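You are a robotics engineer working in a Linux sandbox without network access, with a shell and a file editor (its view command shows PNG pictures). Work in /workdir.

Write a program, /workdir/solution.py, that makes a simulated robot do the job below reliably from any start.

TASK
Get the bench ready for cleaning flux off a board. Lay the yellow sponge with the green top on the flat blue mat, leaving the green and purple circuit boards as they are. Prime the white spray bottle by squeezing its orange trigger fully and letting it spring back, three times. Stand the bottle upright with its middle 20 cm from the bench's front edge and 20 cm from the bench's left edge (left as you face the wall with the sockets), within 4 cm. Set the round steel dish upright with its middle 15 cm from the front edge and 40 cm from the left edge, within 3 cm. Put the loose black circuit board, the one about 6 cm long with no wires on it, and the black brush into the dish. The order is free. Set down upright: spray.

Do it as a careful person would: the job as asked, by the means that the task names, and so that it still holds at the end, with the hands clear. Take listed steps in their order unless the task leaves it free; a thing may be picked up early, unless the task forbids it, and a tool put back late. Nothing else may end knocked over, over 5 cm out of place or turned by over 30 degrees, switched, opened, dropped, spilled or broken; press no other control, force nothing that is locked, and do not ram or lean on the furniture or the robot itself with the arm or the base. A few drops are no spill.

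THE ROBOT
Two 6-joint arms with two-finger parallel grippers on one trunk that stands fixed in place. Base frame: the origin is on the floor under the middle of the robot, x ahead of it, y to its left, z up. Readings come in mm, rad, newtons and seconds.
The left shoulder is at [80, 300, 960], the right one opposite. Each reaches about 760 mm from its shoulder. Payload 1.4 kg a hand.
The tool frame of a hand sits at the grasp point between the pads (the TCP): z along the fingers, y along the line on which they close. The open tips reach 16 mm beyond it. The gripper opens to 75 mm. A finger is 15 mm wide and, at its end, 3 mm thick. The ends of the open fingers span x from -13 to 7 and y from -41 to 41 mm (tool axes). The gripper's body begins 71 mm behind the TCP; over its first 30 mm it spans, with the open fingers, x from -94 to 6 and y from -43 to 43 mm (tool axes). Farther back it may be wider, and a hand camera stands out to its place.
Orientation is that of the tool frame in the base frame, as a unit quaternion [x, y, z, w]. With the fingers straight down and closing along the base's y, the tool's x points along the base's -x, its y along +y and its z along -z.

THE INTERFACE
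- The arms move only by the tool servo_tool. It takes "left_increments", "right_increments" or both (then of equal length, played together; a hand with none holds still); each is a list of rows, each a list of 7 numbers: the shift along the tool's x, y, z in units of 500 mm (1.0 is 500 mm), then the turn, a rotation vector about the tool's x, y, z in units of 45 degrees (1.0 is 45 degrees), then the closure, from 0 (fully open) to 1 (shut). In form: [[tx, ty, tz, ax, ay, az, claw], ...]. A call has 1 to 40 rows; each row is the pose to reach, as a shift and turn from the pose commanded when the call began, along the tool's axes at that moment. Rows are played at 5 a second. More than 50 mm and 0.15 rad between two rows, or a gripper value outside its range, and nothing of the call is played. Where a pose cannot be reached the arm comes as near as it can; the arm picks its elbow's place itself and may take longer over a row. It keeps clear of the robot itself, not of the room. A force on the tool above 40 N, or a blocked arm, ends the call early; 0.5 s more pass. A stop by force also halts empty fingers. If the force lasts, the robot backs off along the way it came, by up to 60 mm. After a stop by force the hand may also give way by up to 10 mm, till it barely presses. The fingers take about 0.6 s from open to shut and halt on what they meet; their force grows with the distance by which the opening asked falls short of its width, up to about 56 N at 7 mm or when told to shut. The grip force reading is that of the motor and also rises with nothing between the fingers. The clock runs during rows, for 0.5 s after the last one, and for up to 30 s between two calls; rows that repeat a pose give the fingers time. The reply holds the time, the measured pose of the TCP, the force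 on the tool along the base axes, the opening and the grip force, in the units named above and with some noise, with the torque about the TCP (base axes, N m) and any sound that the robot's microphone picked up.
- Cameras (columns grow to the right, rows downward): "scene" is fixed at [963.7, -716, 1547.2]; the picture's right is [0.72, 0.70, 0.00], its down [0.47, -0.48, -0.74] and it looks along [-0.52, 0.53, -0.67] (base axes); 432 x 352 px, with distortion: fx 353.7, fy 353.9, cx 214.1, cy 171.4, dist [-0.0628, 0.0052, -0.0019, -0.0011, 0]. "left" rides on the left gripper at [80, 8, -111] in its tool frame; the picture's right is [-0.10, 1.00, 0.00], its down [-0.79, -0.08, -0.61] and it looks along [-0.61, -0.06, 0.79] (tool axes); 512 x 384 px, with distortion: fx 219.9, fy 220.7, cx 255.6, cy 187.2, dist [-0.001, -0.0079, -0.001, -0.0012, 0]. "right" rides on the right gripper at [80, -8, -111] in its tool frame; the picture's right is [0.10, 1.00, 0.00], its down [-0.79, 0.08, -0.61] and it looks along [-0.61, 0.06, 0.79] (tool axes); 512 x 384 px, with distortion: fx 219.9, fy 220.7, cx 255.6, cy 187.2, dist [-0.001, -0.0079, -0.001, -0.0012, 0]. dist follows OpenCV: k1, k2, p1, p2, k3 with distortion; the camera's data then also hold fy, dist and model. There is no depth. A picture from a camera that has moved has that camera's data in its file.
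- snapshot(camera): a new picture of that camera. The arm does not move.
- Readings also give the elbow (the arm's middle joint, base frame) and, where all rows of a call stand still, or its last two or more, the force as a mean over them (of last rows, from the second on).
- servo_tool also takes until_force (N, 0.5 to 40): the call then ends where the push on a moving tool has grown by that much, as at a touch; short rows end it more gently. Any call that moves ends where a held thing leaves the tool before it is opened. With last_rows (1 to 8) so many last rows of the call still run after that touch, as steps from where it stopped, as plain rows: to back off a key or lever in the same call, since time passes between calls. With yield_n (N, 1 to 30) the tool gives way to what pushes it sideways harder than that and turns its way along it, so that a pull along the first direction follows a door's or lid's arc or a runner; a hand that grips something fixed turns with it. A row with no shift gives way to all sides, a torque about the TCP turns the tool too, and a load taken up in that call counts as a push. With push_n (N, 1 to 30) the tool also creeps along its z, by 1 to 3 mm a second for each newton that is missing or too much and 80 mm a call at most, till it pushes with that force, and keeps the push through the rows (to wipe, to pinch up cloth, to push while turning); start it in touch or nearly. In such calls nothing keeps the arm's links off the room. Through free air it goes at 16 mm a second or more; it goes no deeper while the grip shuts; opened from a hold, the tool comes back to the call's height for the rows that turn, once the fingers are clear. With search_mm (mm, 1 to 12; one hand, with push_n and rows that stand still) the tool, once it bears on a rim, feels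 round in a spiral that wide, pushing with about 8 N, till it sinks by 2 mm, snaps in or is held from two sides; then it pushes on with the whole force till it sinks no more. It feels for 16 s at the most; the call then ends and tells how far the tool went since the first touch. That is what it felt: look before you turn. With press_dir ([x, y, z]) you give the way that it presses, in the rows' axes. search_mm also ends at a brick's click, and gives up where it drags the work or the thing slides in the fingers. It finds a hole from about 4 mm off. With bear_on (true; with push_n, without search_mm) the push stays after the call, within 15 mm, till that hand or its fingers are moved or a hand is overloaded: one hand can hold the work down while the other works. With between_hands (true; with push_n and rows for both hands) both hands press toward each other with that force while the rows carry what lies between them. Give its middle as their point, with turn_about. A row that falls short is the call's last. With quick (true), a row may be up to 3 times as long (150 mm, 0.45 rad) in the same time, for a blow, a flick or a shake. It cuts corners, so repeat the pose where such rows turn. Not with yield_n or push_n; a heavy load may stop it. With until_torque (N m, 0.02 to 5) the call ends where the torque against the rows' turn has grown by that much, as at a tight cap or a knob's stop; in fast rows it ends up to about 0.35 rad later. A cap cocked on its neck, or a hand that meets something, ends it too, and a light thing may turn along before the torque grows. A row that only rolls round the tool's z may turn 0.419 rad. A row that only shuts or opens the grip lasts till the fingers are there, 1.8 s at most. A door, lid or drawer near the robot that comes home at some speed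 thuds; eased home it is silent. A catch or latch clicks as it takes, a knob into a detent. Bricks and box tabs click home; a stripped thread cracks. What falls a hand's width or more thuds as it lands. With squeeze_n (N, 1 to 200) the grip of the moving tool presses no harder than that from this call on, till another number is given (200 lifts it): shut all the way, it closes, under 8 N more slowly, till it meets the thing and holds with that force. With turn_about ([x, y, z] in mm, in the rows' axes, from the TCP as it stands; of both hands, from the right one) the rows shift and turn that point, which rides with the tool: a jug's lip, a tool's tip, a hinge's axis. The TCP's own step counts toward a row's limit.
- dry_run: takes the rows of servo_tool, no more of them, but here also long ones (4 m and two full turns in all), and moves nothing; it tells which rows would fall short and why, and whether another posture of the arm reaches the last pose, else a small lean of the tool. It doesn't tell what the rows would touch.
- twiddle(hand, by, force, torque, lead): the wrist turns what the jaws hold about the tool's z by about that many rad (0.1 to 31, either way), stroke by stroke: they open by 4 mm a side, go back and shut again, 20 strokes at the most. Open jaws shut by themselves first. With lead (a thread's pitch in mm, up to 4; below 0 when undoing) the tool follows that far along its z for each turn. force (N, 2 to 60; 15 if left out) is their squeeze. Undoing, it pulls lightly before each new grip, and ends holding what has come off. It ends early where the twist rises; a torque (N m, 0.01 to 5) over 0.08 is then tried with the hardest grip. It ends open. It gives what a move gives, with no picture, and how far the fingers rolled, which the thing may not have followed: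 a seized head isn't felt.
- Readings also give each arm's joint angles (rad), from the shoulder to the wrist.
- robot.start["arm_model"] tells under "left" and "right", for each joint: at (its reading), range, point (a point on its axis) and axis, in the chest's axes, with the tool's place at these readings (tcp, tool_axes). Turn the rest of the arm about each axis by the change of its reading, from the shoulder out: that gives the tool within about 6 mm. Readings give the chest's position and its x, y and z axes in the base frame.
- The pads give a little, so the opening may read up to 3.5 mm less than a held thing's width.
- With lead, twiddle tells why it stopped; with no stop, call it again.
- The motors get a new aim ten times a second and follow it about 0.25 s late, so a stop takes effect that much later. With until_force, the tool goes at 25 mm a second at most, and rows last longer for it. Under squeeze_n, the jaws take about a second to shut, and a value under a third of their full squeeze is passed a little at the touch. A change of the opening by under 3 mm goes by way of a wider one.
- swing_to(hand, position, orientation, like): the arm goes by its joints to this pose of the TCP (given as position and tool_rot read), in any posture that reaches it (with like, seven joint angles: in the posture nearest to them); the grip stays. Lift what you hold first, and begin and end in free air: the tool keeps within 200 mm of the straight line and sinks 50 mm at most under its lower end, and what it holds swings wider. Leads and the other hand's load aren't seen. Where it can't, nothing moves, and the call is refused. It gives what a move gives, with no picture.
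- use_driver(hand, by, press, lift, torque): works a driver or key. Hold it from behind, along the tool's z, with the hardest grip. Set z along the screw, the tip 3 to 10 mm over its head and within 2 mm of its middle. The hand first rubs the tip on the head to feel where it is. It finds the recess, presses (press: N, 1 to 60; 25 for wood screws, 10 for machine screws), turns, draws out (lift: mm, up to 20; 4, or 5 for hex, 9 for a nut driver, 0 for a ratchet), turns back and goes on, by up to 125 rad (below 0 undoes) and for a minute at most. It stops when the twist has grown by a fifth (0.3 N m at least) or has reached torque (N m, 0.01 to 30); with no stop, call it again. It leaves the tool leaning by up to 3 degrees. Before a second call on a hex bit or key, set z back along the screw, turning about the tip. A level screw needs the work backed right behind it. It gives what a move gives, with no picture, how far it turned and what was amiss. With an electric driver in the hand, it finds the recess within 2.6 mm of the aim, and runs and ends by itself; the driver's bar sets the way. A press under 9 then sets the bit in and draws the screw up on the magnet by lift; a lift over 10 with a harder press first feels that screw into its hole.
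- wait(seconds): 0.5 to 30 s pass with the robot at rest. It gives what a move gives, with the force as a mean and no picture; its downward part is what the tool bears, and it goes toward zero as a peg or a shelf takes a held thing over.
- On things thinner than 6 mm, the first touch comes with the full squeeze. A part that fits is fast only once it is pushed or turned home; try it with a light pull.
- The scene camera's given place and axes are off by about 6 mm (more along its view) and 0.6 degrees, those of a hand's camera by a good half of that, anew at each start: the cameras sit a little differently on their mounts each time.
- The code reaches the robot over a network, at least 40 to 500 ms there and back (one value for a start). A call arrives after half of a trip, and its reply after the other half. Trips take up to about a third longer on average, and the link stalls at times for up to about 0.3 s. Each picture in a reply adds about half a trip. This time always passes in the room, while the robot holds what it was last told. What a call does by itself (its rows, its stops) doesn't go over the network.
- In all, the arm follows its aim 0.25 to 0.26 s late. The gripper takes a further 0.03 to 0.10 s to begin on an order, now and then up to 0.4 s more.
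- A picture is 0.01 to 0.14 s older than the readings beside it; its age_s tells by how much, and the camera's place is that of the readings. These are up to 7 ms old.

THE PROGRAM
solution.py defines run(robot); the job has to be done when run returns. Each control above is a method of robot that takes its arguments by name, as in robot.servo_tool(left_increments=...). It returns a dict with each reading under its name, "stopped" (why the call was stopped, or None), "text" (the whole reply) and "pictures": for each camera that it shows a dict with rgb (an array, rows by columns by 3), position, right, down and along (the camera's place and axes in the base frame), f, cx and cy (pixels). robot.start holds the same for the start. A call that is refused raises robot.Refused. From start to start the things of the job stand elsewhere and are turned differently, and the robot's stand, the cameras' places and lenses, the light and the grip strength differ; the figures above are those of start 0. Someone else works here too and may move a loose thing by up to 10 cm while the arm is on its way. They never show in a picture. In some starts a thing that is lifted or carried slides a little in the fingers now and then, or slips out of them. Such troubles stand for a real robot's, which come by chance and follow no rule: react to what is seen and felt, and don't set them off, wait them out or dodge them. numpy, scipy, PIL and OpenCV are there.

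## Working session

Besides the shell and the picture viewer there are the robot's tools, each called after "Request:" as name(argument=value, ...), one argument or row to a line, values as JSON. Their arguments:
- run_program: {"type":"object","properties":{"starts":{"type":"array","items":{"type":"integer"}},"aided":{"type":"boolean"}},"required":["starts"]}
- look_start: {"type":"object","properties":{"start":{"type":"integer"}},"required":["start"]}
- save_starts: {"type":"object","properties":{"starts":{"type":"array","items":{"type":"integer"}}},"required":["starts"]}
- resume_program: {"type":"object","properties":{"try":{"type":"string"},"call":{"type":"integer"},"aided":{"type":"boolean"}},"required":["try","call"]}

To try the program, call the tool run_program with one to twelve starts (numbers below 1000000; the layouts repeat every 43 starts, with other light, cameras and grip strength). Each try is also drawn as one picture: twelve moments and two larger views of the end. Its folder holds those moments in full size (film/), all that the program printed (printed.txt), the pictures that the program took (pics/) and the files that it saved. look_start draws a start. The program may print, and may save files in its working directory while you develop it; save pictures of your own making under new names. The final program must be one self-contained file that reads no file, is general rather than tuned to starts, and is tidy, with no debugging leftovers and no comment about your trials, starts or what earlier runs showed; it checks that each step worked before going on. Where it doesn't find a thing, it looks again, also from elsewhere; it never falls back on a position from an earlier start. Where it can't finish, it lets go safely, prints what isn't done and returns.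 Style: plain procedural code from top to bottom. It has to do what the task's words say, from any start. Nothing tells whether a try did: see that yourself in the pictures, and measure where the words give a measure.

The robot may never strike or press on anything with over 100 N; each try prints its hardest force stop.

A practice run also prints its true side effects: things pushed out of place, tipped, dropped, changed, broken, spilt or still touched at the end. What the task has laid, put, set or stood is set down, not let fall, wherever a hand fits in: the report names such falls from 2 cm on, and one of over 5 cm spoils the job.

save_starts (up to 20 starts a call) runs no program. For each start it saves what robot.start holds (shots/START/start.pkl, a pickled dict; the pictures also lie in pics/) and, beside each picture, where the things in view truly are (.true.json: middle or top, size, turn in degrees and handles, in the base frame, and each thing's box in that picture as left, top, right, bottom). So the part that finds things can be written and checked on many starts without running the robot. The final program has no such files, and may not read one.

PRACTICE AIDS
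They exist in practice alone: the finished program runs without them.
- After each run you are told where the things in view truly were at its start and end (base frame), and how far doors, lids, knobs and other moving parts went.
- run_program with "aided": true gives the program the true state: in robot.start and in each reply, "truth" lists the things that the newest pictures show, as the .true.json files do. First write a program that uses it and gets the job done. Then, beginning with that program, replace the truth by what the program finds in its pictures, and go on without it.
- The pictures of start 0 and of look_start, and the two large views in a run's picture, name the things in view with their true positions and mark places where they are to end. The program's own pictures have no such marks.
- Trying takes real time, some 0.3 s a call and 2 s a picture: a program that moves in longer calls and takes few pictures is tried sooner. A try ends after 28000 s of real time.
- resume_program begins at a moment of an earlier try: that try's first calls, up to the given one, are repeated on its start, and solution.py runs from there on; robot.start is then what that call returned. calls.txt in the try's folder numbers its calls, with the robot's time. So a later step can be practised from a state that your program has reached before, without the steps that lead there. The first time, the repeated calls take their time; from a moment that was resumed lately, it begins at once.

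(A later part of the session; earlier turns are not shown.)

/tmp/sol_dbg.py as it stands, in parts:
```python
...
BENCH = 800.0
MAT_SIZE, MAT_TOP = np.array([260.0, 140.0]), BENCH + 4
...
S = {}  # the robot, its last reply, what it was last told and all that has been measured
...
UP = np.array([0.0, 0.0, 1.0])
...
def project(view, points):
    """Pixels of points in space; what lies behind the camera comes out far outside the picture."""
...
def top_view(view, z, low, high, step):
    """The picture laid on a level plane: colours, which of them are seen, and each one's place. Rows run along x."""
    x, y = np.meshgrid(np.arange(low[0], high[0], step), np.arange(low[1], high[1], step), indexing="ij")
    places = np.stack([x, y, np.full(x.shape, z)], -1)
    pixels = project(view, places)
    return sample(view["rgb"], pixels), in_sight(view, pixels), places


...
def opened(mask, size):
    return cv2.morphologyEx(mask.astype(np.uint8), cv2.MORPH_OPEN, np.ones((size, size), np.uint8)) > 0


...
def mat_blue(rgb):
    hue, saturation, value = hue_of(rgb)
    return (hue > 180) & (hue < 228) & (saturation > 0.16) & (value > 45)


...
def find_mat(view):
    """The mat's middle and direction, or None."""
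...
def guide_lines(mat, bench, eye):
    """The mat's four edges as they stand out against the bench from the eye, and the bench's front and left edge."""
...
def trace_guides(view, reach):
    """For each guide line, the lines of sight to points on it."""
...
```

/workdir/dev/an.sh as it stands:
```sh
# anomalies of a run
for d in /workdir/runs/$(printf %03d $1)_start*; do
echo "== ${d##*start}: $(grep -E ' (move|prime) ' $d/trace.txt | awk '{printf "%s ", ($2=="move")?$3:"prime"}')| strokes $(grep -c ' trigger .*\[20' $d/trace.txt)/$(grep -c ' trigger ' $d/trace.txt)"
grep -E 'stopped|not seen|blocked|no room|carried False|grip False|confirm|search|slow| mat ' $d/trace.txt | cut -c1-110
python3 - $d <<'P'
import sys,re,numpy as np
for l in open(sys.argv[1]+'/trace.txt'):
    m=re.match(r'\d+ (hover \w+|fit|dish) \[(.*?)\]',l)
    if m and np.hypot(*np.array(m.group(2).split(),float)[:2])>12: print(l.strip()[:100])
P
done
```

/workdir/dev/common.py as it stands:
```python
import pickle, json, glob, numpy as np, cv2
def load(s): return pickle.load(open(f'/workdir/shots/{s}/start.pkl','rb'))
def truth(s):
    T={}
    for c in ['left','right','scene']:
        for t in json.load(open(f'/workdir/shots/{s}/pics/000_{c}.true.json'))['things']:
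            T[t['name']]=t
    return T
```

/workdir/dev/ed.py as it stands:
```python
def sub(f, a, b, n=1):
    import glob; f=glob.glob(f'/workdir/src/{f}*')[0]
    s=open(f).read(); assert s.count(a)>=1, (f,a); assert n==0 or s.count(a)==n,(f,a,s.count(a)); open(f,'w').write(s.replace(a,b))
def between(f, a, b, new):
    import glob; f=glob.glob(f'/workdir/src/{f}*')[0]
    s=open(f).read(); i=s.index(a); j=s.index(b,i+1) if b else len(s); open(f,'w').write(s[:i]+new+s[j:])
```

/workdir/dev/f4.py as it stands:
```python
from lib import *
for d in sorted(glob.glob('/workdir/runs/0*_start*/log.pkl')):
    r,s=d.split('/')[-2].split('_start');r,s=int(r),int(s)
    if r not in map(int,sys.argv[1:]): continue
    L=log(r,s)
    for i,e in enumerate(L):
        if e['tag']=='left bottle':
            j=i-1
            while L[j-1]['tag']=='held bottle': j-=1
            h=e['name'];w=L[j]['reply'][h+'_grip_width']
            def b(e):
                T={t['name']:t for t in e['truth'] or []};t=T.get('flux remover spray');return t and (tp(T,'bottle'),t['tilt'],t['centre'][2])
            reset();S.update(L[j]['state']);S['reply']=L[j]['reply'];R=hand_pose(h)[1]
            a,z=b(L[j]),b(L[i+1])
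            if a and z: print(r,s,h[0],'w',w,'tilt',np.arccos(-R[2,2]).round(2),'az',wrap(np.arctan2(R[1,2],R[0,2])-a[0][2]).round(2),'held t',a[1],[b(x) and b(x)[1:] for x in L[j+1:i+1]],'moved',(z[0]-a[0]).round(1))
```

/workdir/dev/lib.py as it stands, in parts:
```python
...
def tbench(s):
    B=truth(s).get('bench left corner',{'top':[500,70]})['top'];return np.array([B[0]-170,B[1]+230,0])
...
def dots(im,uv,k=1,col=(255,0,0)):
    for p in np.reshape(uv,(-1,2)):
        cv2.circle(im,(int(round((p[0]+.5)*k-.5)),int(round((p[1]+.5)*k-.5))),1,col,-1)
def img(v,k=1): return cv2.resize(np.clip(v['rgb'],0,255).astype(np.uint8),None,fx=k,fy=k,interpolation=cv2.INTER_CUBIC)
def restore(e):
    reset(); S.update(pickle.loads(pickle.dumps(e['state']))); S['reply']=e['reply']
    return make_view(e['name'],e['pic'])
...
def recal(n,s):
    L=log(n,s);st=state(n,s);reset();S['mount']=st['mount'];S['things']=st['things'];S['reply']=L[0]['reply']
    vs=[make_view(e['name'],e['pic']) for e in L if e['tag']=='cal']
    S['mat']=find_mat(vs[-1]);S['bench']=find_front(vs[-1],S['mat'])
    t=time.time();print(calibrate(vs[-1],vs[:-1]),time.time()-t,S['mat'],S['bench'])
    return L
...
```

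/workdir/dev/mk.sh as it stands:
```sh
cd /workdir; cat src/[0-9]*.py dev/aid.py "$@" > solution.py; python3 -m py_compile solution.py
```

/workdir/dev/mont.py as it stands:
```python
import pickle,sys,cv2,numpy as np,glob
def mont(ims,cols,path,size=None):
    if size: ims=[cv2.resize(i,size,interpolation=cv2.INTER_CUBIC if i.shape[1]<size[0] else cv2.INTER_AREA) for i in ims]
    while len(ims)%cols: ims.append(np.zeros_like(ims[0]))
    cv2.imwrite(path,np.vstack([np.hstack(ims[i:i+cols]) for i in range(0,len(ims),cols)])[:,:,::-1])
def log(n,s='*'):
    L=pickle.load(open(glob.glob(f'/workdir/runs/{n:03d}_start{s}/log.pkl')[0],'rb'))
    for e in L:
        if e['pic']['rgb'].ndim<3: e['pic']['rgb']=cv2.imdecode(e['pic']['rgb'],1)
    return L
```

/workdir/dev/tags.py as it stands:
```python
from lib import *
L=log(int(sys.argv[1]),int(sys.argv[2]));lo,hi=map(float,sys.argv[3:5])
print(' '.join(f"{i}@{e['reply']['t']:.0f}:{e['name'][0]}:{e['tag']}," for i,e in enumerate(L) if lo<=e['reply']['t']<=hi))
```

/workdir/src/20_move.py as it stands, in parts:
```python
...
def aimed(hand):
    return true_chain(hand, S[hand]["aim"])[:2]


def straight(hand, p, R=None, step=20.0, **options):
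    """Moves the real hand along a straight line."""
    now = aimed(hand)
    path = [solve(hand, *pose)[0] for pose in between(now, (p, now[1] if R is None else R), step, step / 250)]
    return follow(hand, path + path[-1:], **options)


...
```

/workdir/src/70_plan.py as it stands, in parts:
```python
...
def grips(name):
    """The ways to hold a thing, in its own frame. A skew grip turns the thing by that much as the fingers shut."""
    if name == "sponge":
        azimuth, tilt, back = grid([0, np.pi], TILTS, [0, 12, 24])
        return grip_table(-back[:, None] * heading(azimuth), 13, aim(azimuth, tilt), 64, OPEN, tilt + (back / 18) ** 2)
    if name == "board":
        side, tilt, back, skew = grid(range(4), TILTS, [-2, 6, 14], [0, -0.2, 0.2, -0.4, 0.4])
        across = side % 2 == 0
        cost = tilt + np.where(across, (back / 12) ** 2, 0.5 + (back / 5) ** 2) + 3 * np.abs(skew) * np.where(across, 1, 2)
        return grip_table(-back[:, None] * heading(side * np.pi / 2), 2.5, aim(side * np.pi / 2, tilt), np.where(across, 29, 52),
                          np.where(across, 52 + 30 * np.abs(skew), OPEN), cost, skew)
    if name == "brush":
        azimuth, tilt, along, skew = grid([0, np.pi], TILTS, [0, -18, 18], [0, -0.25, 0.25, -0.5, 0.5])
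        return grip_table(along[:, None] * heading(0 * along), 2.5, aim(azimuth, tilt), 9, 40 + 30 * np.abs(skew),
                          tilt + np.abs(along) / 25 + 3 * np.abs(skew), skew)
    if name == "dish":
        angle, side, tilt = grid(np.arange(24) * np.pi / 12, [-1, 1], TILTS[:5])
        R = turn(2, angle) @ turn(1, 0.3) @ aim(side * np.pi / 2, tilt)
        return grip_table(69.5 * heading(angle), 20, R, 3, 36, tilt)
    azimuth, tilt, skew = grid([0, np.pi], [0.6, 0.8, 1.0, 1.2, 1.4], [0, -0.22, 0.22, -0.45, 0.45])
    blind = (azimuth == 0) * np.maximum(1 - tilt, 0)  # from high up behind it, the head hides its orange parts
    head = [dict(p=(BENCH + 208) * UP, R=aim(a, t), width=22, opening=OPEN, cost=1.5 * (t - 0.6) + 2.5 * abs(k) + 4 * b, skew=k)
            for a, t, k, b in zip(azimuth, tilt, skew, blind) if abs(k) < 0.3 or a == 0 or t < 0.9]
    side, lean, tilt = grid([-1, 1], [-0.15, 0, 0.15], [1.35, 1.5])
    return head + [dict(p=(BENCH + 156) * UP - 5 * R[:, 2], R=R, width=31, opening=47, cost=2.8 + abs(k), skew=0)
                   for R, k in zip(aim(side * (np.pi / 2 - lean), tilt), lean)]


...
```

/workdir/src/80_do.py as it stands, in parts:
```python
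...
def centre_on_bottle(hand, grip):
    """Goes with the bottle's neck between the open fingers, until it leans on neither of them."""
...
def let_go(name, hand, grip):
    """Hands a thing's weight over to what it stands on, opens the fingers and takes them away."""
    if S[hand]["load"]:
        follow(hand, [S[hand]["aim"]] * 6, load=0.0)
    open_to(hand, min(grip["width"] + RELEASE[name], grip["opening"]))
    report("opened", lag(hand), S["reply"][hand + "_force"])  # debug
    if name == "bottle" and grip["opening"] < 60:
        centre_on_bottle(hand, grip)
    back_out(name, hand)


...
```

```bash
cd /workdir/dev; cat > t.py <<'E'
from ed import *
sub('80', '''    if name == "bottle" and grip["opening"] < 60:
        centre_on_bottle(hand, grip)
''', '''    if name == "bottle" and grip["opening"] < 60:  # round the neck, the fingers first have to get clear of the head above them
        p, R = aimed(hand)
        straight(hand, p - 10 * UP - 7 * R[:, 2], R, 5)
        centre_on_bottle(hand, dict(grip, p=grip["p"] - 10 * UP - 7 * grip["R"][:, 2]))
''')
sub('70', '''(BENCH + 156) * UP - 5 * R[:, 2]''', '''(BENCH + 156) * UP - 7 * R[:, 2]''')
E
python3 t.py; cat > x2.py <<'E'

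_grips = grips
def grips(name):
    return [dict(g, cost=g["cost"] - 2.8 if g["width"] > 25 else g["cost"] + 2) for g in _grips(name)] if name == "bottle" else _grips(name)
JOBS = {k: JOBS[k] for k in ("bottle",)}
E
sh mk.sh dev/x2.py; python3 -c "print([(s,s%43) for s in (269,54,97,61,104,65,108,48,55,57,66,50)])"
```

```text
[(269, 11), (54, 11), (97, 11), (61, 18), (104, 18), (65, 22), (108, 22), (48, 5), (55, 12), (57, 14), (66, 23), (50, 7)]
```

Request:
run_program(
  starts=[269,54,61,65,108,48,55,57,66,50],
  aided=true,
)

```text
start 269: the program ran to its end; ended at 203 s after 80 calls; force stops 0; side effects: none; picture: runs/026_start269/film.png
truly, at the start (base frame, mm): sponge middle [400.0, 87.0, 816.0]; blue heat-proof board middle [675.0, 30.0, 802.0], turned -90.0 degrees; flux remover spray middle [555.0, 255.0, 912.0], turned -88.0 degrees; flux remover spray trigger middle [554.0, 286.0, 980.0], turned to -0.0 degrees (shut 0.0, open 20.0); bench left corner top [500.0, 120.0, 800.0], turned -90.0 degrees; parts dish middle [414.0, -254.0, 821.0], turned 153.0 degrees; spare controller board middle [599.0, -323.0, 806.0], turned -154.0 degrees; flux brush middle [476.0, -427.0, 805.0], turned -155.0 degrees
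truly, at the end (base frame, mm): sponge middle [400.0, 87.0, 816.0]; blue heat-proof board middle [675.0, 30.0, 802.0], turned -90.0 degrees; flux remover spray middle [524.0, 144.0, 912.0], turned -106.0 degrees; flux remover spray trigger middle [533.0, 173.0, 980.0], turned to -0.0 degrees (shut 0.0, open 20.0); bench left corner top [500.0, 120.0, 800.0], turned -90.0 degrees; parts dish middle [414.0, -254.0, 821.0], turned 153.0 degrees; spare controller board middle [599.0, -323.0, 806.0], turned -154.0 degrees; flux brush middle [476.0, -427.0, 805.0], turned -155.0 degrees
truly, parts that move: flux remover spray trigger turns from 0 (shut) to 20 (open) degrees: -0 at the start, -0 to -0 on the way, -0 at the end; station heat dial turns from -80 (shut) to 80 (open) degrees: -80 at the start, -80 to -80 on the way, -80 at the end; station power key slides from 0 (shut) to 2 (open) mm: -0 at the start, -0 to -0 on the way, -0 at the end
All done.

start 54: the program ran to its end; ended at 182 s after 78 calls; force stops 0; side effects: none; picture: runs/026_start54/film.png
truly, at the start (base frame, mm): sponge middle [400.0, 87.0, 816.0]; blue heat-proof board middle [675.0, 30.0, 802.0], turned -90.0 degrees; flux remover spray middle [555.0, 255.0, 912.0], turned -88.0 degrees; flux remover spray trigger middle [554.0, 286.0, 980.0], turned to -0.0 degrees (shut 0.0, open 20.0); bench left corner top [500.0, 120.0, 800.0], turned -90.0 degrees; parts dish middle [414.0, -254.0, 821.0], turned 153.0 degrees; spare controller board middle [599.0, -323.0, 806.0], turned -154.0 degrees; flux brush middle [476.0, -427.0, 805.0], turned -155.0 degrees
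truly, at the end (base frame, mm): sponge middle [400.0, 87.0, 816.0]; blue heat-proof board middle [675.0, 30.0, 802.0], turned -90.0 degrees; flux remover spray middle [522.0, 148.0, 912.0], turned -131.0 degrees; flux remover spray trigger middle [542.0, 171.0, 980.0], turned to -0.0 degrees (shut 0.0, open 20.0); parts dish middle [414.0, -254.0, 821.0], turned 153.0 degrees; spare controller board middle [599.0, -323.0, 806.0], turned -154.0 degrees; flux brush middle [476.0, -427.0, 805.0], turned -155.0 degrees
truly, parts that move: flux remover spray trigger turns from 0 (shut) to 20 (open) degrees: -0 at the start, -0 to -0 on the way, -0 at the end; station heat dial turns from -80 (shut) to 80 (open) degrees: -80 at the start, -80 to -80 on the way, -80 at the end
All done.

start 61: the program ran to its end; ended at 201 s after 82 calls; force stops 0; side effects: none; picture: runs/026_start61/film.png
truly, at the start (base frame, mm): sponge middle [529.0, -13.0, 816.0]; blue heat-proof board middle [721.0, -18.0, 802.0], turned 92.0 degrees; flux remover spray middle [507.0, 229.0, 912.0], turned -94.0 degrees; flux remover spray trigger middle [509.0, 260.0, 980.0], turned to -0.0 degrees (shut 0.0, open 20.0); bench left corner top [550.0, 120.0, 800.0], turned -90.0 degrees; parts dish middle [504.0, -197.0, 821.0], turned -133.0 degrees; spare controller board middle [643.0, -220.0, 806.0], turned -74.0 degrees; flux brush middle [543.0, -428.0, 805.0], turned -179.0 degrees
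truly, at the end (base frame, mm): sponge middle [529.0, -13.0, 816.0]; blue heat-proof board middle [721.0, -18.0, 802.0], turned 92.0 degrees; flux remover spray middle [577.0, 141.0, 912.0], turned -103.0 degrees; flux remover spray trigger middle [584.0, 171.0, 980.0], turned to -0.0 degrees (shut 0.0, open 20.0); bench left corner top [550.0, 120.0, 800.0], turned -90.0 degrees; parts dish middle [504.0, -197.0, 821.0], turned -133.0 degrees; spare controller board middle [643.0, -220.0, 806.0], turned -74.0 degrees; flux brush middle [543.0, -428.0, 805.0], turned -179.0 degrees
truly, parts that move: flux remover spray trigger turns from 0 (shut) to 20 (open) degrees: -0 at the start, -0 to -0 on the way, -0 at the end; station power key slides from 0 (shut) to 2 (open) mm: -0 at the start, -0 to -0 on the way, -0 at the end
All done.

start 65: the program ran to its end; ended at 192 s after 81 calls; force stops 0; side effects: none; picture: runs/026_start65/film.png
truly, at the start (base frame, mm): sponge middle [557.0, -10.0, 816.0]; blue heat-proof board middle [731.0, 72.0, 802.0], turned 90.0 degrees; flux remover spray middle [588.0, 227.0, 912.0], turned 75.0 degrees; flux remover spray trigger middle [580.0, 197.0, 980.0], turned to -0.0 degrees (shut 0.0, open 20.0); bench left corner top [550.0, 120.0, 800.0], turned -90.0 degrees; parts dish middle [518.0, -238.0, 821.0], turned 47.0 degrees; spare controller board middle [711.0, -132.0, 806.0], turned -47.0 degrees; flux brush middle [452.0, -423.0, 805.0], turned 153.0 degrees
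truly, at the end (base frame, mm): sponge middle [557.0, -10.0, 816.0]; blue heat-proof board middle [731.0, 72.0, 802.0], turned 90.0 degrees; flux remover spray middle [583.0, 164.0, 912.0], turned 71.0 degrees; flux remover spray trigger middle [573.0, 135.0, 980.0], turned to -0.0 degrees (shut 0.0, open 20.0); bench left corner top [550.0, 120.0, 800.0], turned -90.0 degrees; parts dish middle [518.0, -238.0, 821.0], turned 47.0 degrees; spare controller board middle [711.0, -132.0, 806.0], turned -47.0 degrees; flux brush middle [452.0, -423.0, 805.0], turned 153.0 degrees
truly, parts that move: flux remover spray trigger turns from 0 (shut) to 20 (open) degrees: -0 at the start, -0 to -0 on the way, -0 at the end; station heat dial turns from -80 (shut) to 80 (open) degrees: -80 at the start, -80 to -80 on the way, -80 at the end; station power key slides from 0 (shut) to 2 (open) mm: -0 at the start, -0 to -0 on the way, -0 at the end
All done.

start 108: the program ran to its end; ended at 163 s after 79 calls; force stops 0; side effects: none; picture: runs/026_start108/film.png
truly, at the start (base frame, mm): sponge middle [557.0, -10.0, 816.0]; blue heat-proof board middle [731.0, 72.0, 802.0], turned 90.0 degrees; flux remover spray middle [588.0, 227.0, 912.0], turned 75.0 degrees; flux remover spray trigger middle [580.0, 197.0, 980.0], turned to -0.0 degrees (shut 0.0, open 20.0); bench left corner top [550.0, 120.0, 800.0], turned -90.0 degrees; parts dish middle [518.0, -238.0, 821.0], turned 47.0 degrees; spare controller board middle [711.0, -132.0, 806.0], turned -47.0 degrees; flux brush middle [452.0, -423.0, 805.0], turned 153.0 degrees
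truly, at the end (base frame, mm): sponge middle [557.0, -10.0, 816.0]; blue heat-proof board middle [731.0, 72.0, 802.0], turned 90.0 degrees; flux remover spray middle [575.0, 157.0, 912.0], turned 107.0 degrees; flux remover spray trigger middle [584.0, 128.0, 980.0], turned to -0.0 degrees (shut 0.0, open 20.0); bench left corner top [550.0, 120.0, 800.0], turned -90.0 degrees; parts dish middle [518.0, -238.0, 821.0], turned 47.0 degrees; spare controller board middle [711.0, -132.0, 806.0], turned -47.0 degrees; flux brush middle [452.0, -423.0, 805.0], turned 153.0 degrees
truly, parts that move: flux remover spray trigger turns from 0 (shut) to 20 (open) degrees: -0 at the start, -0 to -0 on the way, -0 at the end; station heat dial turns from -80 (shut) to 80 (open) degrees: -80 at the start, -80 to -80 on the way, -80 at the end; station power key slides from 0 (shut) to 2 (open) mm: -0 at the start, -0 to -0 on the way, -0 at the end
All done.

start 48: the program ran to its end; ended at 181 s after 82 calls; force stops 0; side effects: none; picture: runs/026_start48/film.png
truly, at the start (base frame, mm): sponge middle [544.0, 121.0, 816.0]; blue heat-proof board middle [725.0, 80.0, 802.0], turned -90.0 degrees; flux remover spray middle [623.0, 321.0, 912.0], turned -111.0 degrees; flux remover spray trigger middle [634.0, 350.0, 980.0], turned to -0.0 degrees (shut 0.0, open 20.0); bench left corner top [550.0, 170.0, 800.0], turned -90.0 degrees; parts dish middle [432.0, -316.0, 821.0], turned 91.0 degrees; spare controller board middle [584.0, -117.0, 806.0], turned 81.0 degrees; flux brush middle [576.0, -426.0, 805.0], turned 73.0 degrees; black shrink sleeve middle [795.0, -220.0, 802.0], turned 10.0 degrees; red shrink sleeve middle [820.0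, -180.0, 802.0], turned -25.0 degrees
truly, at the end (base frame, mm): sponge middle [544.0, 121.0, 816.0]; blue heat-proof board middle [725.0, 80.0, 802.0], turned -90.0 degrees; flux remover spray middle [589.0, 192.0, 912.0], turned -32.0 degrees; flux remover spray trigger middle [563.0, 208.0, 980.0], turned to -0.0 degrees (shut 0.0, open 20.0); parts dish middle [432.0, -316.0, 821.0], turned 91.0 degrees; spare controller board middle [584.0, -117.0, 806.0], turned 81.0 degrees; flux brush middle [576.0, -426.0, 805.0], turned 73.0 degrees
truly, parts that move: flux remover spray trigger turns from 0 (shut) to 20 (open) degrees: -0 at the start, -0 to -0 on the way, -0 at the end; fume fan power key slides from 0 (shut) to 2 (open) mm: -0 at the start, -0 to -0 on the way, -0 at the end; station heat dial turns from -80 (shut) to 80 (open) degrees: -80 at the start, -80 to -80 on the way, -80 at the end; station power key slides from 0 (shut) to 2 (open) mm: -0 at the start, -0 to -0 on the way, -0 at the end
All done.

start 55: the program ran to its end; ended at 162 s after 74 calls; force stops 0; side effects: none; picture: runs/026_start55/film.png
truly, at the start (base frame, mm): sponge middle [364.0, 74.0, 816.0]; blue heat-proof board middle [675.0, 80.0, 802.0], turned -90.0 degrees; flux remover spray middle [519.0, 270.0, 912.0], turned -102.0 degrees; flux remover spray trigger middle [525.0, 300.0, 980.0], turned to -0.0 degrees (shut 0.0, open 20.0); bench left corner top [500.0, 170.0, 800.0], turned -90.0 degrees; parts dish middle [472.0, -190.0, 821.0], turned -175.0 degrees; spare controller board middle [675.0, -93.0, 806.0], turned 66.0 degrees; flux brush middle [457.0, -428.0, 805.0], turned -134.0 degrees; M3 screw middle [665.0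, -214.0, 803.0], turned -160.0 degrees; black shrink sleeve middle [745.0, -220.0, 802.0], turned 10.0 degrees; red shrink sleeve middle [770.0, -180.0, 802.0], turned -25.0 degrees; green power board middle [675.0, 120.0, 809.0], turned -84.0 degrees; purple pasted board middle [665.0, 15.0, 806.0], turned -98.0 degrees
truly, at the end (base frame, mm): sponge middle [364.0, 74.0, 816.0]; blue heat-proof board middle [675.0, 80.0, 802.0], turned -90.0 degrees; flux remover spray middle [527.0, 195.0, 912.0], turned -106.0 degrees; flux remover spray trigger middle [535.0, 224.0, 980.0], turned to -0.0 degrees (shut 0.0, open 20.0); bench left corner top [500.0, 170.0, 800.0], turned -90.0 degrees; parts dish middle [472.0, -190.0, 821.0], turned -175.0 degrees; spare controller board middle [675.0, -93.0, 806.0], turned 66.0 degrees; flux brush middle [457.0, -428.0, 805.0], turned -134.0 degrees
truly, parts that move: flux remover spray trigger turns from 0 (shut) to 20 (open) degrees: -0 at the start, -0 to -0 on the way, -0 at the end; station heat dial turns from -80 (shut) to 80 (open) degrees: -80 at the start, -80 to -80 on the way, -80 at the end; station power key slides from 0 (shut) to 2 (open) mm: -0 at the start, -0 to -0 on the way, -0 at the end
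All done.

start 57: the program ran to its end; ended at 225 s after 86 calls; force stops 0; side effects: none; picture: runs/026_start57/film.png
truly, at the start (base frame, mm): sponge middle [361.0, 132.0, 816.0]; blue heat-proof board middle [675.0, 80.0, 802.0], turned -90.0 degrees; flux remover spray middle [437.0, 303.0, 912.0], turned -91.0 degrees; flux remover spray trigger middle [437.0, 334.0, 980.0], turned to -0.0 degrees (shut 0.0, open 20.0); bench left corner top [500.0, 170.0, 800.0], turned -90.0 degrees; parts dish middle [412.0, -134.0, 821.0], turned -129.0 degrees; spare controller board middle [579.0, -154.0, 806.0], turned 119.0 degrees; flux brush middle [512.0, -404.0, 805.0], turned 88.0 degrees; M3 screw middle [665.0, -214.0, 803.0], turned -160.0 degrees; black shrink sleeve middle [745.0, -220.0, 802.0], turned 10.0 degrees; red shrink sleeve middle [770.0, -180.0, 802.0], turned -25.0 degrees; purple pasted board middle [665.0, 15.0, 806.0], turned -98.0 degrees
truly, at the end (base frame, mm): sponge middle [361.0, 132.0, 816.0]; blue heat-proof board middle [675.0, 80.0, 802.0], turned -90.0 degrees; flux remover spray middle [531.0, 194.0, 912.0], turned -91.0 degrees; flux remover spray trigger middle [531.0, 225.0, 980.0], turned to -0.0 degrees (shut 0.0, open 20.0); bench left corner top [500.0, 170.0, 800.0], turned -90.0 degrees; parts dish middle [412.0, -134.0, 821.0], turned -129.0 degrees; spare controller board middle [579.0, -154.0, 806.0], turned 119.0 degrees; flux brush middle [512.0, -404.0, 805.0], turned 88.0 degrees
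truly, parts that move: flux remover spray trigger turns from 0 (shut) to 20 (open) degrees: -0 at the start, -0 to -0 on the way, -0 at the end; station heat dial turns from -80 (shut) to 80 (open) degrees: -80 at the start, -80 to -80 on the way, -80 at the end; station power key slides from 0 (shut) to 2 (open) mm: -0 at the start, -0 to -0 on the way, -0 at the end
All done.

start 66: the program ran to its end; ended at 191 s after 84 calls; force stops 0; side effects: none; picture: runs/026_start66/film.png
truly, at the start (base frame, mm): sponge middle [479.0, -6.0, 816.0]; blue heat-proof board middle [675.0, -20.0, 802.0], turned -90.0 degrees; flux remover spray middle [596.0, 251.0, 912.0], turned -107.0 degrees; flux remover spray trigger middle [604.0, 280.0, 980.0], turned to -0.0 degrees (shut 0.0, open 20.0); bench left corner top [500.0, 70.0, 800.0], turned -90.0 degrees; parts dish middle [436.0, -167.0, 821.0], turned -86.0 degrees; spare controller board middle [548.0, -404.0, 806.0], turned -165.0 degrees; flux brush middle [509.0, -312.0, 805.0], turned -137.0 degrees
truly, at the end (base frame, mm): sponge middle [479.0, -6.0, 816.0]; blue heat-proof board middle [675.0, -20.0, 802.0], turned -90.0 degrees; flux remover spray middle [529.0, 91.0, 912.0], turned -77.0 degrees; flux remover spray trigger middle [522.0, 121.0, 980.0], turned to -0.0 degrees (shut 0.0, open 20.0); parts dish middle [436.0, -167.0, 821.0], turned -86.0 degrees; spare controller board middle [548.0, -404.0, 806.0], turned -165.0 degrees; flux brush middle [509.0, -312.0, 805.0], turned -137.0 degrees
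truly, parts that move: flux remover spray trigger turns from 0 (shut) to 20 (open) degrees: -0 at the start, -0 to -0 on the way, -0 at the end; station heat dial turns from -80 (shut) to 80 (open) degrees: -80 at the start, -80 to -80 on the way, -80 at the end; station power key slides from 0 (shut) to 2 (open) mm: -0 at the start, -0 to -0 on the way, -0 at the end
All done.

start 50: the program ran to its end; ended at 188 s after 85 calls; force stops 0; side effects: none; picture: runs/026_start50/film.png
truly, at the start (base frame, mm): sponge middle [445.0, 123.0, 816.0]; blue heat-proof board middle [675.0, 80.0, 802.0], turned -90.0 degrees; flux remover spray middle [441.0, 285.0, 912.0], turned 100.0 degrees; flux remover spray trigger middle [447.0, 254.0, 980.0], turned to -0.0 degrees (shut 0.0, open 20.0); bench left corner top [500.0, 170.0, 800.0], turned -90.0 degrees; parts dish middle [413.0, -163.0, 821.0], turned -1.0 degrees; spare controller board middle [566.0, -312.0, 806.0], turned 72.0 degrees; flux brush middle [475.0, -411.0, 805.0], turned 85.0 degrees; black shrink sleeve middle [745.0, -220.0, 802.0], turned 10.0 degrees; iron cord middle [755.0, 352.0, 806.0]; red shrink sleeve middle [770.0, -180.0, 802.0], turned -25.0 degrees; green power board middle [675.0, 120.0, 809.0], turned -84.0 degrees; purple pasted board middle [665.0, 15.0, 806.0], turned -98.0 degrees
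truly, at the end (base frame, mm): sponge middle [445.0, 123.0, 816.0]; blue heat-proof board middle [675.0, 80.0, 802.0], turned -90.0 degrees; flux remover spray middle [528.0, 221.0, 912.0], turned 96.0 degrees; flux remover spray trigger middle [531.0, 190.0, 980.0], turned to -0.0 degrees (shut 0.0, open 20.0); parts dish middle [413.0, -163.0, 821.0], turned -1.0 degrees; spare controller board middle [566.0, -312.0, 806.0], turned 72.0 degrees; flux brush middle [475.0, -411.0, 805.0], turned 85.0 degrees
truly, parts that move: flux remover spray trigger turns from 0 (shut) to 20 (open) degrees: -0 at the start, -0 to -0 on the way, -0 at the end; station power key slides from 0 (shut) to 2 (open) mm: -0 at the start, -0 to -0 on the way, -0 at the end; station heat dial turns from -80 (shut) to 80 (open) degrees: -80 at the start, -80 to -80 on the way, -80 at the end; fume fan power key slides from 0 (shut) to 2 (open) mm: -0 at the start, -0 to -0 on the way, -0 at the end
All done.
```

```bash
cd /workdir/dev; python3 f4.py 26; sh an.sh 26; grep -h ' centre ' ../runs/026*/trace.txt | tr '\n' ';'
```

```text
26 108 l w 32.1 tilt 1.35 az 1.42 held t 4 [(0, 912.0), (0, 912.0), (0, 913.0), (0, 912.0)] moved [-6.3 -3.1  0. ]
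26 269 l w 31.4 tilt 1.35 az -1.35 held t 2 [(0, 912.0), (0, 912.0)] moved [-6.5  0.8  0.1]
26 48 l w 32.5 tilt 1.35 az -1.67 held t 2 [(0, 912.0), (0, 912.0), (0, 912.0)] moved [ 0.1 -2.9  0. ]
26 50 r w 32.5 tilt 1.5 az 1.64 held t 1 [(0, 912.0), (0, 912.0), (0, 912.0)] moved [-1.2  3.   0. ]
26 54 l w 31.8 tilt 1.35 az -1.4 held t 3 [(0, 912.0), (0, 912.0), (0, 912.0)] moved [-4.4  4.4  0.1]
26 55 l w 32.5 tilt 1.35 az -1.68 held t 1 [(0, 912.0), (0, 912.0)] moved [-1.8 -2.   0. ]
26 57 r w 23.5 tilt 1.4 az 0.0 held t 0 [(0, 912.0)] moved [-1.  0.  0.]
26 61 r w 32.1 tilt 1.5 az -1.45 held t 1 [(0, 912.0), (0, 912.0), (0, 912.0)] moved [ 1. -3.  0.]
26 65 l w 32.1 tilt 1.35 az 1.43 held t 3 [(0, 912.0), (0, 912.0), (0, 912.0)] moved [-3.5  5.8 -0.1]
26 66 l w 32.1 tilt 1.35 az -1.67 held t 2 [(0, 912.0), (0, 912.0), (0, 912.0)] moved [-0.8 -3.   0. ]
== 108: bottle | strokes 0/0
== 269: bottle | strokes 0/0
178 search sponge
== 48: bottle | strokes 0/0
== 50: bottle | strokes 0/0
88 mat [-0.1 15.   0. ]
140 stopped: stopped in row 7 (right hand): the arm was blocked; the commanded pose is now the measured one
156 stopped: stopped in row 7 (right hand): the arm was blocked; the commanded pose is now the measured one
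== 54: bottle | strokes 0/0
== 55: bottle | strokes 0/0
== 57: bottle bottle | strokes 0/0
138 no room -6.17 -6.17
== 61: bottle | strokes 0/0
== 65: bottle | strokes 0/0
== 66: bottle | strokes 0/0
172 search sponge
135 centre [-2.7 -2.3 -3.8] 0.21 0.81;138 centre [-1.3 -4.6 -0.1] 0.45 0.83;147 centre [ 0.8 -1.7  0.7] 0.18 0.81;168 centre [-1.7 -1.6 -0.1] 0.04 0.78;159 centre [ 0.4 -3.5 -2. ] 0.02 0.78;162 centre [ 0.   1.  -1.1] 0.05 0.79;166 centre [-6.1  7.3 -5.8] 0.02 0.63;170 centre [ 0.7 -1.1 -0.8] 0.04 0.69;162 centre [-1.2  3.9 -0.8] 0.01 0.84;167 centre [ 0.3 -1.3 -0.5] 0.01 0.83;148 centre [-2.  -0.2 -0.2] 0.04 0.79;174 centre [-7.1  5.8 -2.8] 0.35 0.81;179 centre [-1.4 -2.2 -0. ] 0.19 0.84;170 centre [-2.2  4.3  0.3] 0.05 0.82;176 centre [ 1.2 -1.7 -1.9] 0.22 0.82;158 centre [-0.3 -4.3  1.4] 0.01 0.80;161 centre [ 1.4  0.1 -0.5] 0.03 0.81;
```

```bash
cd /workdir/dev; python3 tags.py 26 50 0 100 | tail -c 300; cat > t.py <<'E'
from lib import *
L=log(26,50);e=L[21];v=restore(e)
print(e['tag'],S['mat'],find_mat(v))
rgb,seen,places=top_view(v,MAT_TOP,(500,-150),(850,300),1.0)
m=opened(mat_blue(rgb)&seen,9)
a=np.clip(rgb,0,255).astype(np.uint8);b=a.copy();b[m]=(255,0,0);b[~seen]=0
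im=img(v)
cv2.imwrite('a.png',np.hstack([a,b,im[:350]])[...,::-1])
for d in sorted(glob.glob('/workdir/runs/02[1236]_start*/log.pkl')):
    r,s=d.split('/')[-2].split('_start');r,s=int(r),int(s)
    L=log(r,s);out=[]
    for i,e in enumerate(L):
        if i>18 and e['tag']=='review':
            v=restore(e);m=find_mat(v)
            out.append('-' if m is None else f"{np.linalg.norm((m-S['mat'])[:2]):.0f}")
    print(r,s,' '.join(out),end=' | ')
E
python3 t.py
```

```text
0@6:s:None, 1@6:s:review, 2@6:l:cal, 3@23:l:cal, 4@29:l:cal, 5@33:l:cal, 6@41:l:cal, 7@44:l:cal, 8@47:l:cal, 9@50:l:cal, 10@52:l:cal, 11@56:r:cal, 12@63:r:cal, 13@67:r:cal, 14@70:r:cal, 15@73:r:cal, 16@75:r:cal, 17@78:r:cal, 18@81:r:cal, 19@84:r:cal, 20@88:s:cal, 21@88:s:review,
review [676.06  78.05  -1.58] [676.    93.    -1.57]
21 1 0 2 1 1 1 1 2 1 1 | 21 15 1 1 0 1 1 1 1 1 | 21 16 1 1 1 1 1 1 1 1 | 21 22 2 2 1 1 1 1 0 0 | 21 26 0 0 0 0 0 0 0 0 0 0 | 21 3 1 1 1 1 1 1 1 1 | 21 4 1 1 1 2 2 2 1 2 | 21 5 0 1 1 1 1 1 1 | 21 6 1 1 1 1 1 1 1 1 | 21 67 2 2 2 2 2 2 2 | 21 68 1 1 2 2 2 2 2 2 2 | 21 9 0 1 1 1 1 2 2 2 | 22 14 0 0 0 0 0 0 0 | 22 17 2 2 2 2 2 2 | 22 18 1 1 1 1 1 1 1 | 22 19 1 1 1 1 1 1 1 | 22 20 0 0 0 0 1 1 1 | 22 21 1 3 3 3 3 3 3 3 | 22 23 0 0 0 0 1 1 1 | 22 25 1 1 1 1 1 1 1 1 1 | 22 27 0 1 1 1 1 1 1 | 22 28 1 1 1 1 1 1 1 1 | 22 29 1 0 1 1 1 1 1 | 22 7 1 1 2 1 1 1 1 | 23 100 1 0 0 0 0 0 0 | 23 111 1 1 1 1 1 1 1 1 | 23 131 1 1 2 1 2 1 1 | 23 150 1 1 1 1 1 1 1 | 23 177 1 1 2 2 2 2 1 | 23 193 1 1 0 0 0 1 1 | 23 223 1 1 1 1 1 1 1 | 23 235 1 1 1 1 1 1 1 | 23 269 1 1 1 1 1 0 0 0 | 23 283 1 1 1 1 1 1 1 1 1 | 23 310 0 1 1 1 1 1 1 | 23 327 0 0 0 0 0 1 1 1 | 26 108 0 0 | 26 269 1 1 | 26 48 1 1 | 26 50 15 0 | 26 54 1 1 | 26 55 1 2 | 26 57 0 0 0 | 26 61 0 0 | 26 65 1 1 | 26 66 1 0 | 
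```

View /workdir/dev/a.png

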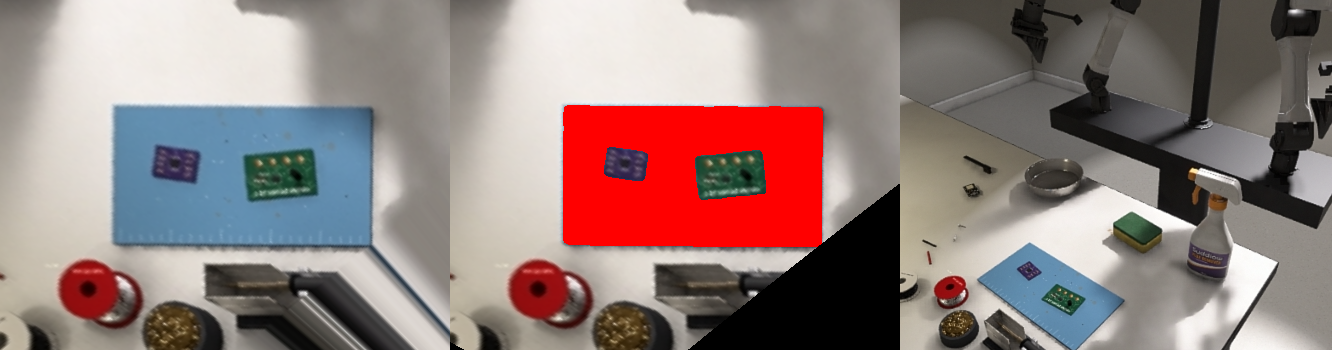

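```bash
cd /workdir/dev; grep -E 'check|calib' ../runs/026_start50/trace.txt | cut -c1-170; cat > t.py <<'E'
from lib import *
L=log(26,50);e=L[21];v=restore(e);np.set_printoptions(precision=3)
print('scene',S['scene'],'mat',S['mat'],'bench',S['bench'],tbench(7))
g=trace_guides(v,4);v['guides']=g;print([len(x) for x in g])
lines=guide_lines(S['mat'],S['bench'],v['place'])
im=img(v,3)
for a,b in lines: dots(im,project(v,np.linspace(a,b,25)),3)
cv2.imwrite('a.png',im[350:1056,:1296,::-1])
# again, step by step
e=L[1];v=restore(e);print('first',S['mat'],S['bench'])
_adjust=adjust
def adjust(views,tips,misfit):
    _adjust(views,tips,misfit);sc=[v for v in views if v['name']=='scene']
    print(len(views),len(sc),S['scene'],S['mat'],S['bench'],[[len(x) for x in v.get('guides',[])] for v in sc])
recal(26,50)
E
python3 t.py
```

```text
6 check bottle [13. 15.] z912 t0 | dish [ 5. 21.] z821 t0 | board [ 6. 32.] z806 t0 | brush [ 4. 26.] z805 t7 | sponge [ 7. 17.] z816 tNone
88 calibration left 470 0.24 1.12
88 calibration right 438 0.30 0.74
88 check bottle [ 6. 11.] z912 t0 | dish [-3. 12.] z821 t0 | board [-1. 20.] z806 t0 | brush [-4. 13.] z805 t7 | sponge [ 1. 12.] z816 tNone
183 check bottle [ 3. 12.] z912 t0 | dish [-3. 12.] z821 t0 | board [-1. 20.] z806 t0 | brush [-4. 13.] z805 t7 | sponge [0. 9.] z816 tNone
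scene [ 0.006 -0.001  0.001 -0.202 -0.16  -1.555] mat [676.057  78.046  -1.577] bench [331.469 402.483  -0.003] [330. 400.   0.]
[12, 0, 12, 0, 17, 0]
first [679.     98.     -1.571] [331.704 244.975   0.009]
calibration left 470 0.24 1.13
calibration right 439 0.3 0.74
True 7.389305830001831 [676.069  78.082   1.565] [331.449 402.514  -0.003]
```

View /workdir/dev/a.png

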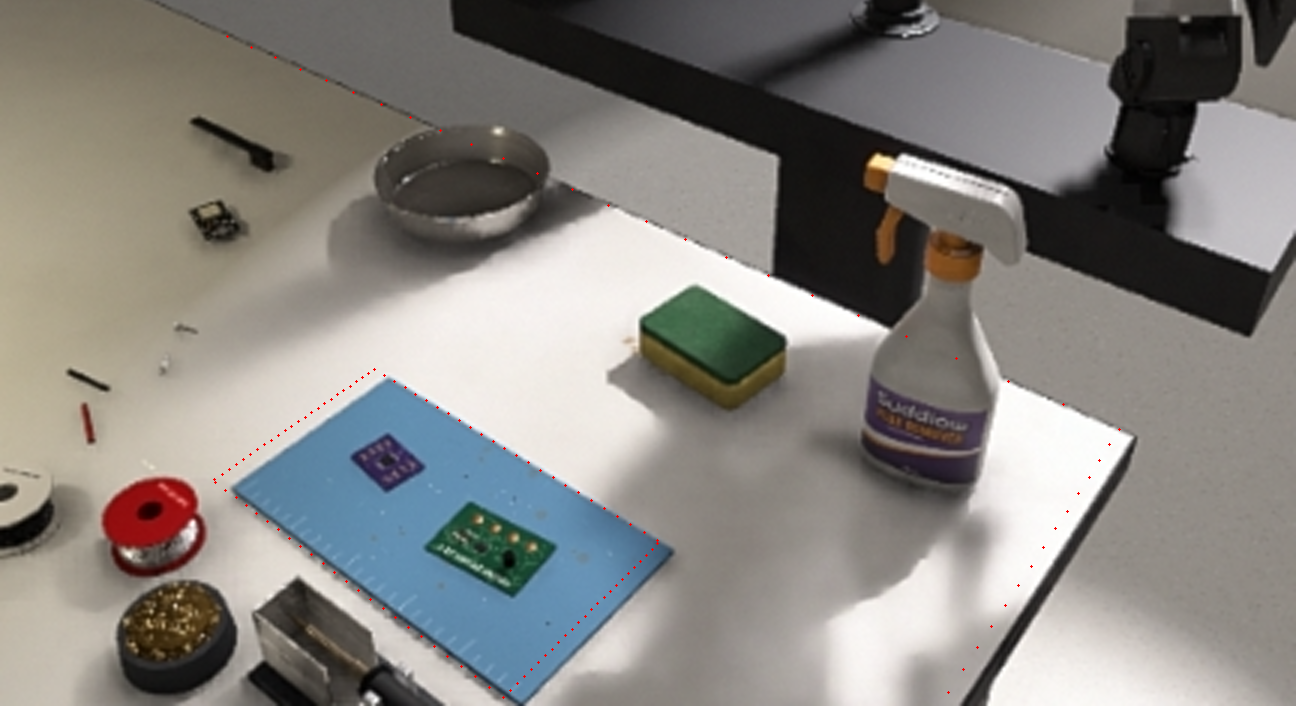

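```bash
cd /workdir; ls; ls dev src; wc -l src/*; cat dev/final.sh; cat dev/mk.sh; cat dev/lib.py
```

```text
__pycache__
dev
pics
runs
shots
solution.py
src
start0
dev:
a.png
aid.py
an.sh
b.png
b1.py
base.py
c1.py
cal1.pkl
cal1.py
cal2.py
cal3.py
cal4.py
common.py
d1.py
e1.py
e2.py
e3.py
e4.py
e5.py
e6.py
ed.py
exp.py
exp_block.py
f1.py
f2.py
f3.py
f4.py
fake.py
final.sh
g1.py
geo.py
hist.py
j1.py
j2.py
j3.py
j4.py
kin0.py
lib.py
m0.png
m12.png
m18.png
m24.png
m6.png
mk.sh
mkexp.py
mont.py
o1.txt
o2.txt
p1.py
p2.py
plan.py
s1.py
show.py
t.py
t2.py
t3.py
t4.py
t4b.py
tags.py
tr.sh
v1.py
v2.py
v3.py
v4.py
v5.py
x1.py
x2.py

src:
00_head.py
10_kin.py
20_move.py
30_pic.py
40_bench.py
50_things.py
60_view.py
70_plan.py
80_do.py
90_main.py
   19 src/00_head.py
  123 src/10_kin.py
  249 src/20_move.py
  172 src/30_pic.py
  218 src/40_bench.py
  263 src/50_things.py
  116 src/60_view.py
  294 src/70_plan.py
  230 src/80_do.py
  123 src/90_main.py
 1807 total
cd /workdir; cat src/[0-9]*.py | grep -v '# debug$' | python3 -c "import sys;print(sys.stdin.read().rstrip())" > solution.py; python3 -m py_compile solution.py; wc solution.py
cd /workdir; cat src/[0-9]*.py dev/aid.py "$@" > solution.py; python3 -m py_compile solution.py
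import os; os.environ['OMP_NUM_THREADS']='1'; os.environ['OPENBLAS_NUM_THREADS']='1'
import glob,sys,time,pickle,json
sys.path.insert(0,'/workdir/dev')
from common import load,truth
from mont import mont,log
for f in sorted(glob.glob('/workdir/src/[0-9]*.py')): exec(compile(open(f).read(),f,'exec'))
np.set_printoptions(precision=2,suppress=True,linewidth=200)
def reset():
    S.clear(); S.update({'mount':{},'things':{},'arm':{h:ARM_MEAN.copy() for h in SIDE},'scene':np.zeros(6),'eye':np.array([963.7,-716,1547.]),'seen':set(),'squeezes':0,'misses':[],'detours':{},'seen close':set(),'empty':[],'urgent':None,'doubt':set(),'calibrated':True})
def tbench(s):
    B=truth(s).get('bench left corner',{'top':[500,70]})['top'];return np.array([B[0]-170,B[1]+230,0])
def tpose(t): return np.array([*t['centre'][:2],np.radians(t['yaw'])])
def dots(im,uv,k=1,col=(255,0,0)):
    for p in np.reshape(uv,(-1,2)):
        cv2.circle(im,(int(round((p[0]+.5)*k-.5)),int(round((p[1]+.5)*k-.5))),1,col,-1)
def img(v,k=1): return cv2.resize(np.clip(v['rgb'],0,255).astype(np.uint8),None,fx=k,fy=k,interpolation=cv2.INTER_CUBIC)
def restore(e):
    reset(); S.update(pickle.loads(pickle.dumps(e['state']))); S['reply']=e['reply']
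    return make_view(e['name'],e['pic'])
def state(n,s): return pickle.load(open(f'/workdir/runs/{n:03d}_start{s}/state.pkl','rb'))
def recal(n,s):
    L=log(n,s);st=state(n,s);reset();S['mount']=st['mount'];S['things']=st['things'];S['reply']=L[0]['reply']
    vs=[make_view(e['name'],e['pic']) for e in L if e['tag']=='cal']
    S['mat']=find_mat(vs[-1]);S['bench']=find_front(vs[-1],S['mat'])
    t=time.time();print(calibrate(vs[-1],vs[:-1]),time.time()-t,S['mat'],S['bench'])
    return L
def plane(v,o,a,b,ra,rb,k=4,gain=1.2):
    A,B=np.meshgrid(np.arange(*ra,1/k),np.arange(*rb,1/k)[::-1]);P=o+A[...,None]*a+B[...,None]*b
    im=np.clip(sample(v['rgb'],project(v,P))*gain,0,255).astype(np.uint8).copy()
    for x in range(ra[0],ra[1],10):
        for z in range(rb[0],rb[1],10): cv2.circle(im,(int((x-ra[0])*k),int((rb[1]-z)*k)),1,(0,0,255),-1)
        if x%20==0: cv2.putText(im,str(x),(int((x-ra[0])*k)-8,im.shape[0]-4),0,0.4,(255,0,0))
    for z in range(rb[0],rb[1],20): cv2.putText(im,str(z),(0,int((rb[1]-z)*k)+4),0,0.4,(255,0,0))
    return im
NAMES={"bottle":"flux remover spray","dish":"parts dish","board":"spare controller board","brush":"flux brush","sponge":"sponge","green":"green power board","purple":"purple pasted board"}
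def tp(T,n):
    t=T.get(NAMES[n])
    if t is None: return None
    c=np.array(t['centre'][:2]);a=np.radians(t.get('yaw',0))
    if n=='bottle': a+=np.pi;c=c-10*heading(a)[:2]
    if n=='sponge': a=box_of(np.array(t['corners']))[0][2]
    return np.r_[c,a]
def perr(n,p,t):
    d=p-t;d[2]=0 if n=='dish' else np.degrees(wrap(d[2],2*np.pi if n in('bottle','brush') else np.pi));return d
def draw(im,v,n,pose,k=1):
    if n=='dish': dots(im,project(v,np.r_[pose[:2],RIM_TOP]+RIM*heading(np.arange(40)*np.pi/20)),k);return
    for part,sh in MODELS[n][0]:
        h=cv2.convexHull(np.round(((project(v,placed(part,pose))+.5)*k-.5)*4).astype(np.int32));cv2.polylines(im,[h],True,(255,0,0) if sh else (0,0,255),1,cv2.LINE_AA,2)
def use(n,s):
    L=log(n,s);st=state(n,s);reset();S.update(st);return L
def mk(e):
    S['reply']=e['reply'];return make_view(e['name'],e['pic'])
def true_world(s):
    reset();T=truth(s);S['bench']=tbench(s)*1.0;S['mat']=tpose(T['blue heat-proof board']);S['squeezes']=0;S['misses']=[];S['seen']=set(NAMES);S['detours']={}
    for n in NAMES:
        if tp(T,n) is not None: S['things'][n]=tp(T,n)
    m=S['mat']
    S['things']['green']=placed(np.array([-40.,0,0]),m)+[0,0,m[2]+0.1];S['things']['purple']=placed(np.array([65.,-10,0]),m)+[0,0,m[2]-0.14]
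def share(p):
    x,y=grid(np.linspace(-46,46,24),np.linspace(-31,31,17));return (outside(placed(np.c_[x,y,0*x],p),S['mat'],(0,130,70,0))<0).mean()
def report(*a): print(*a)
```

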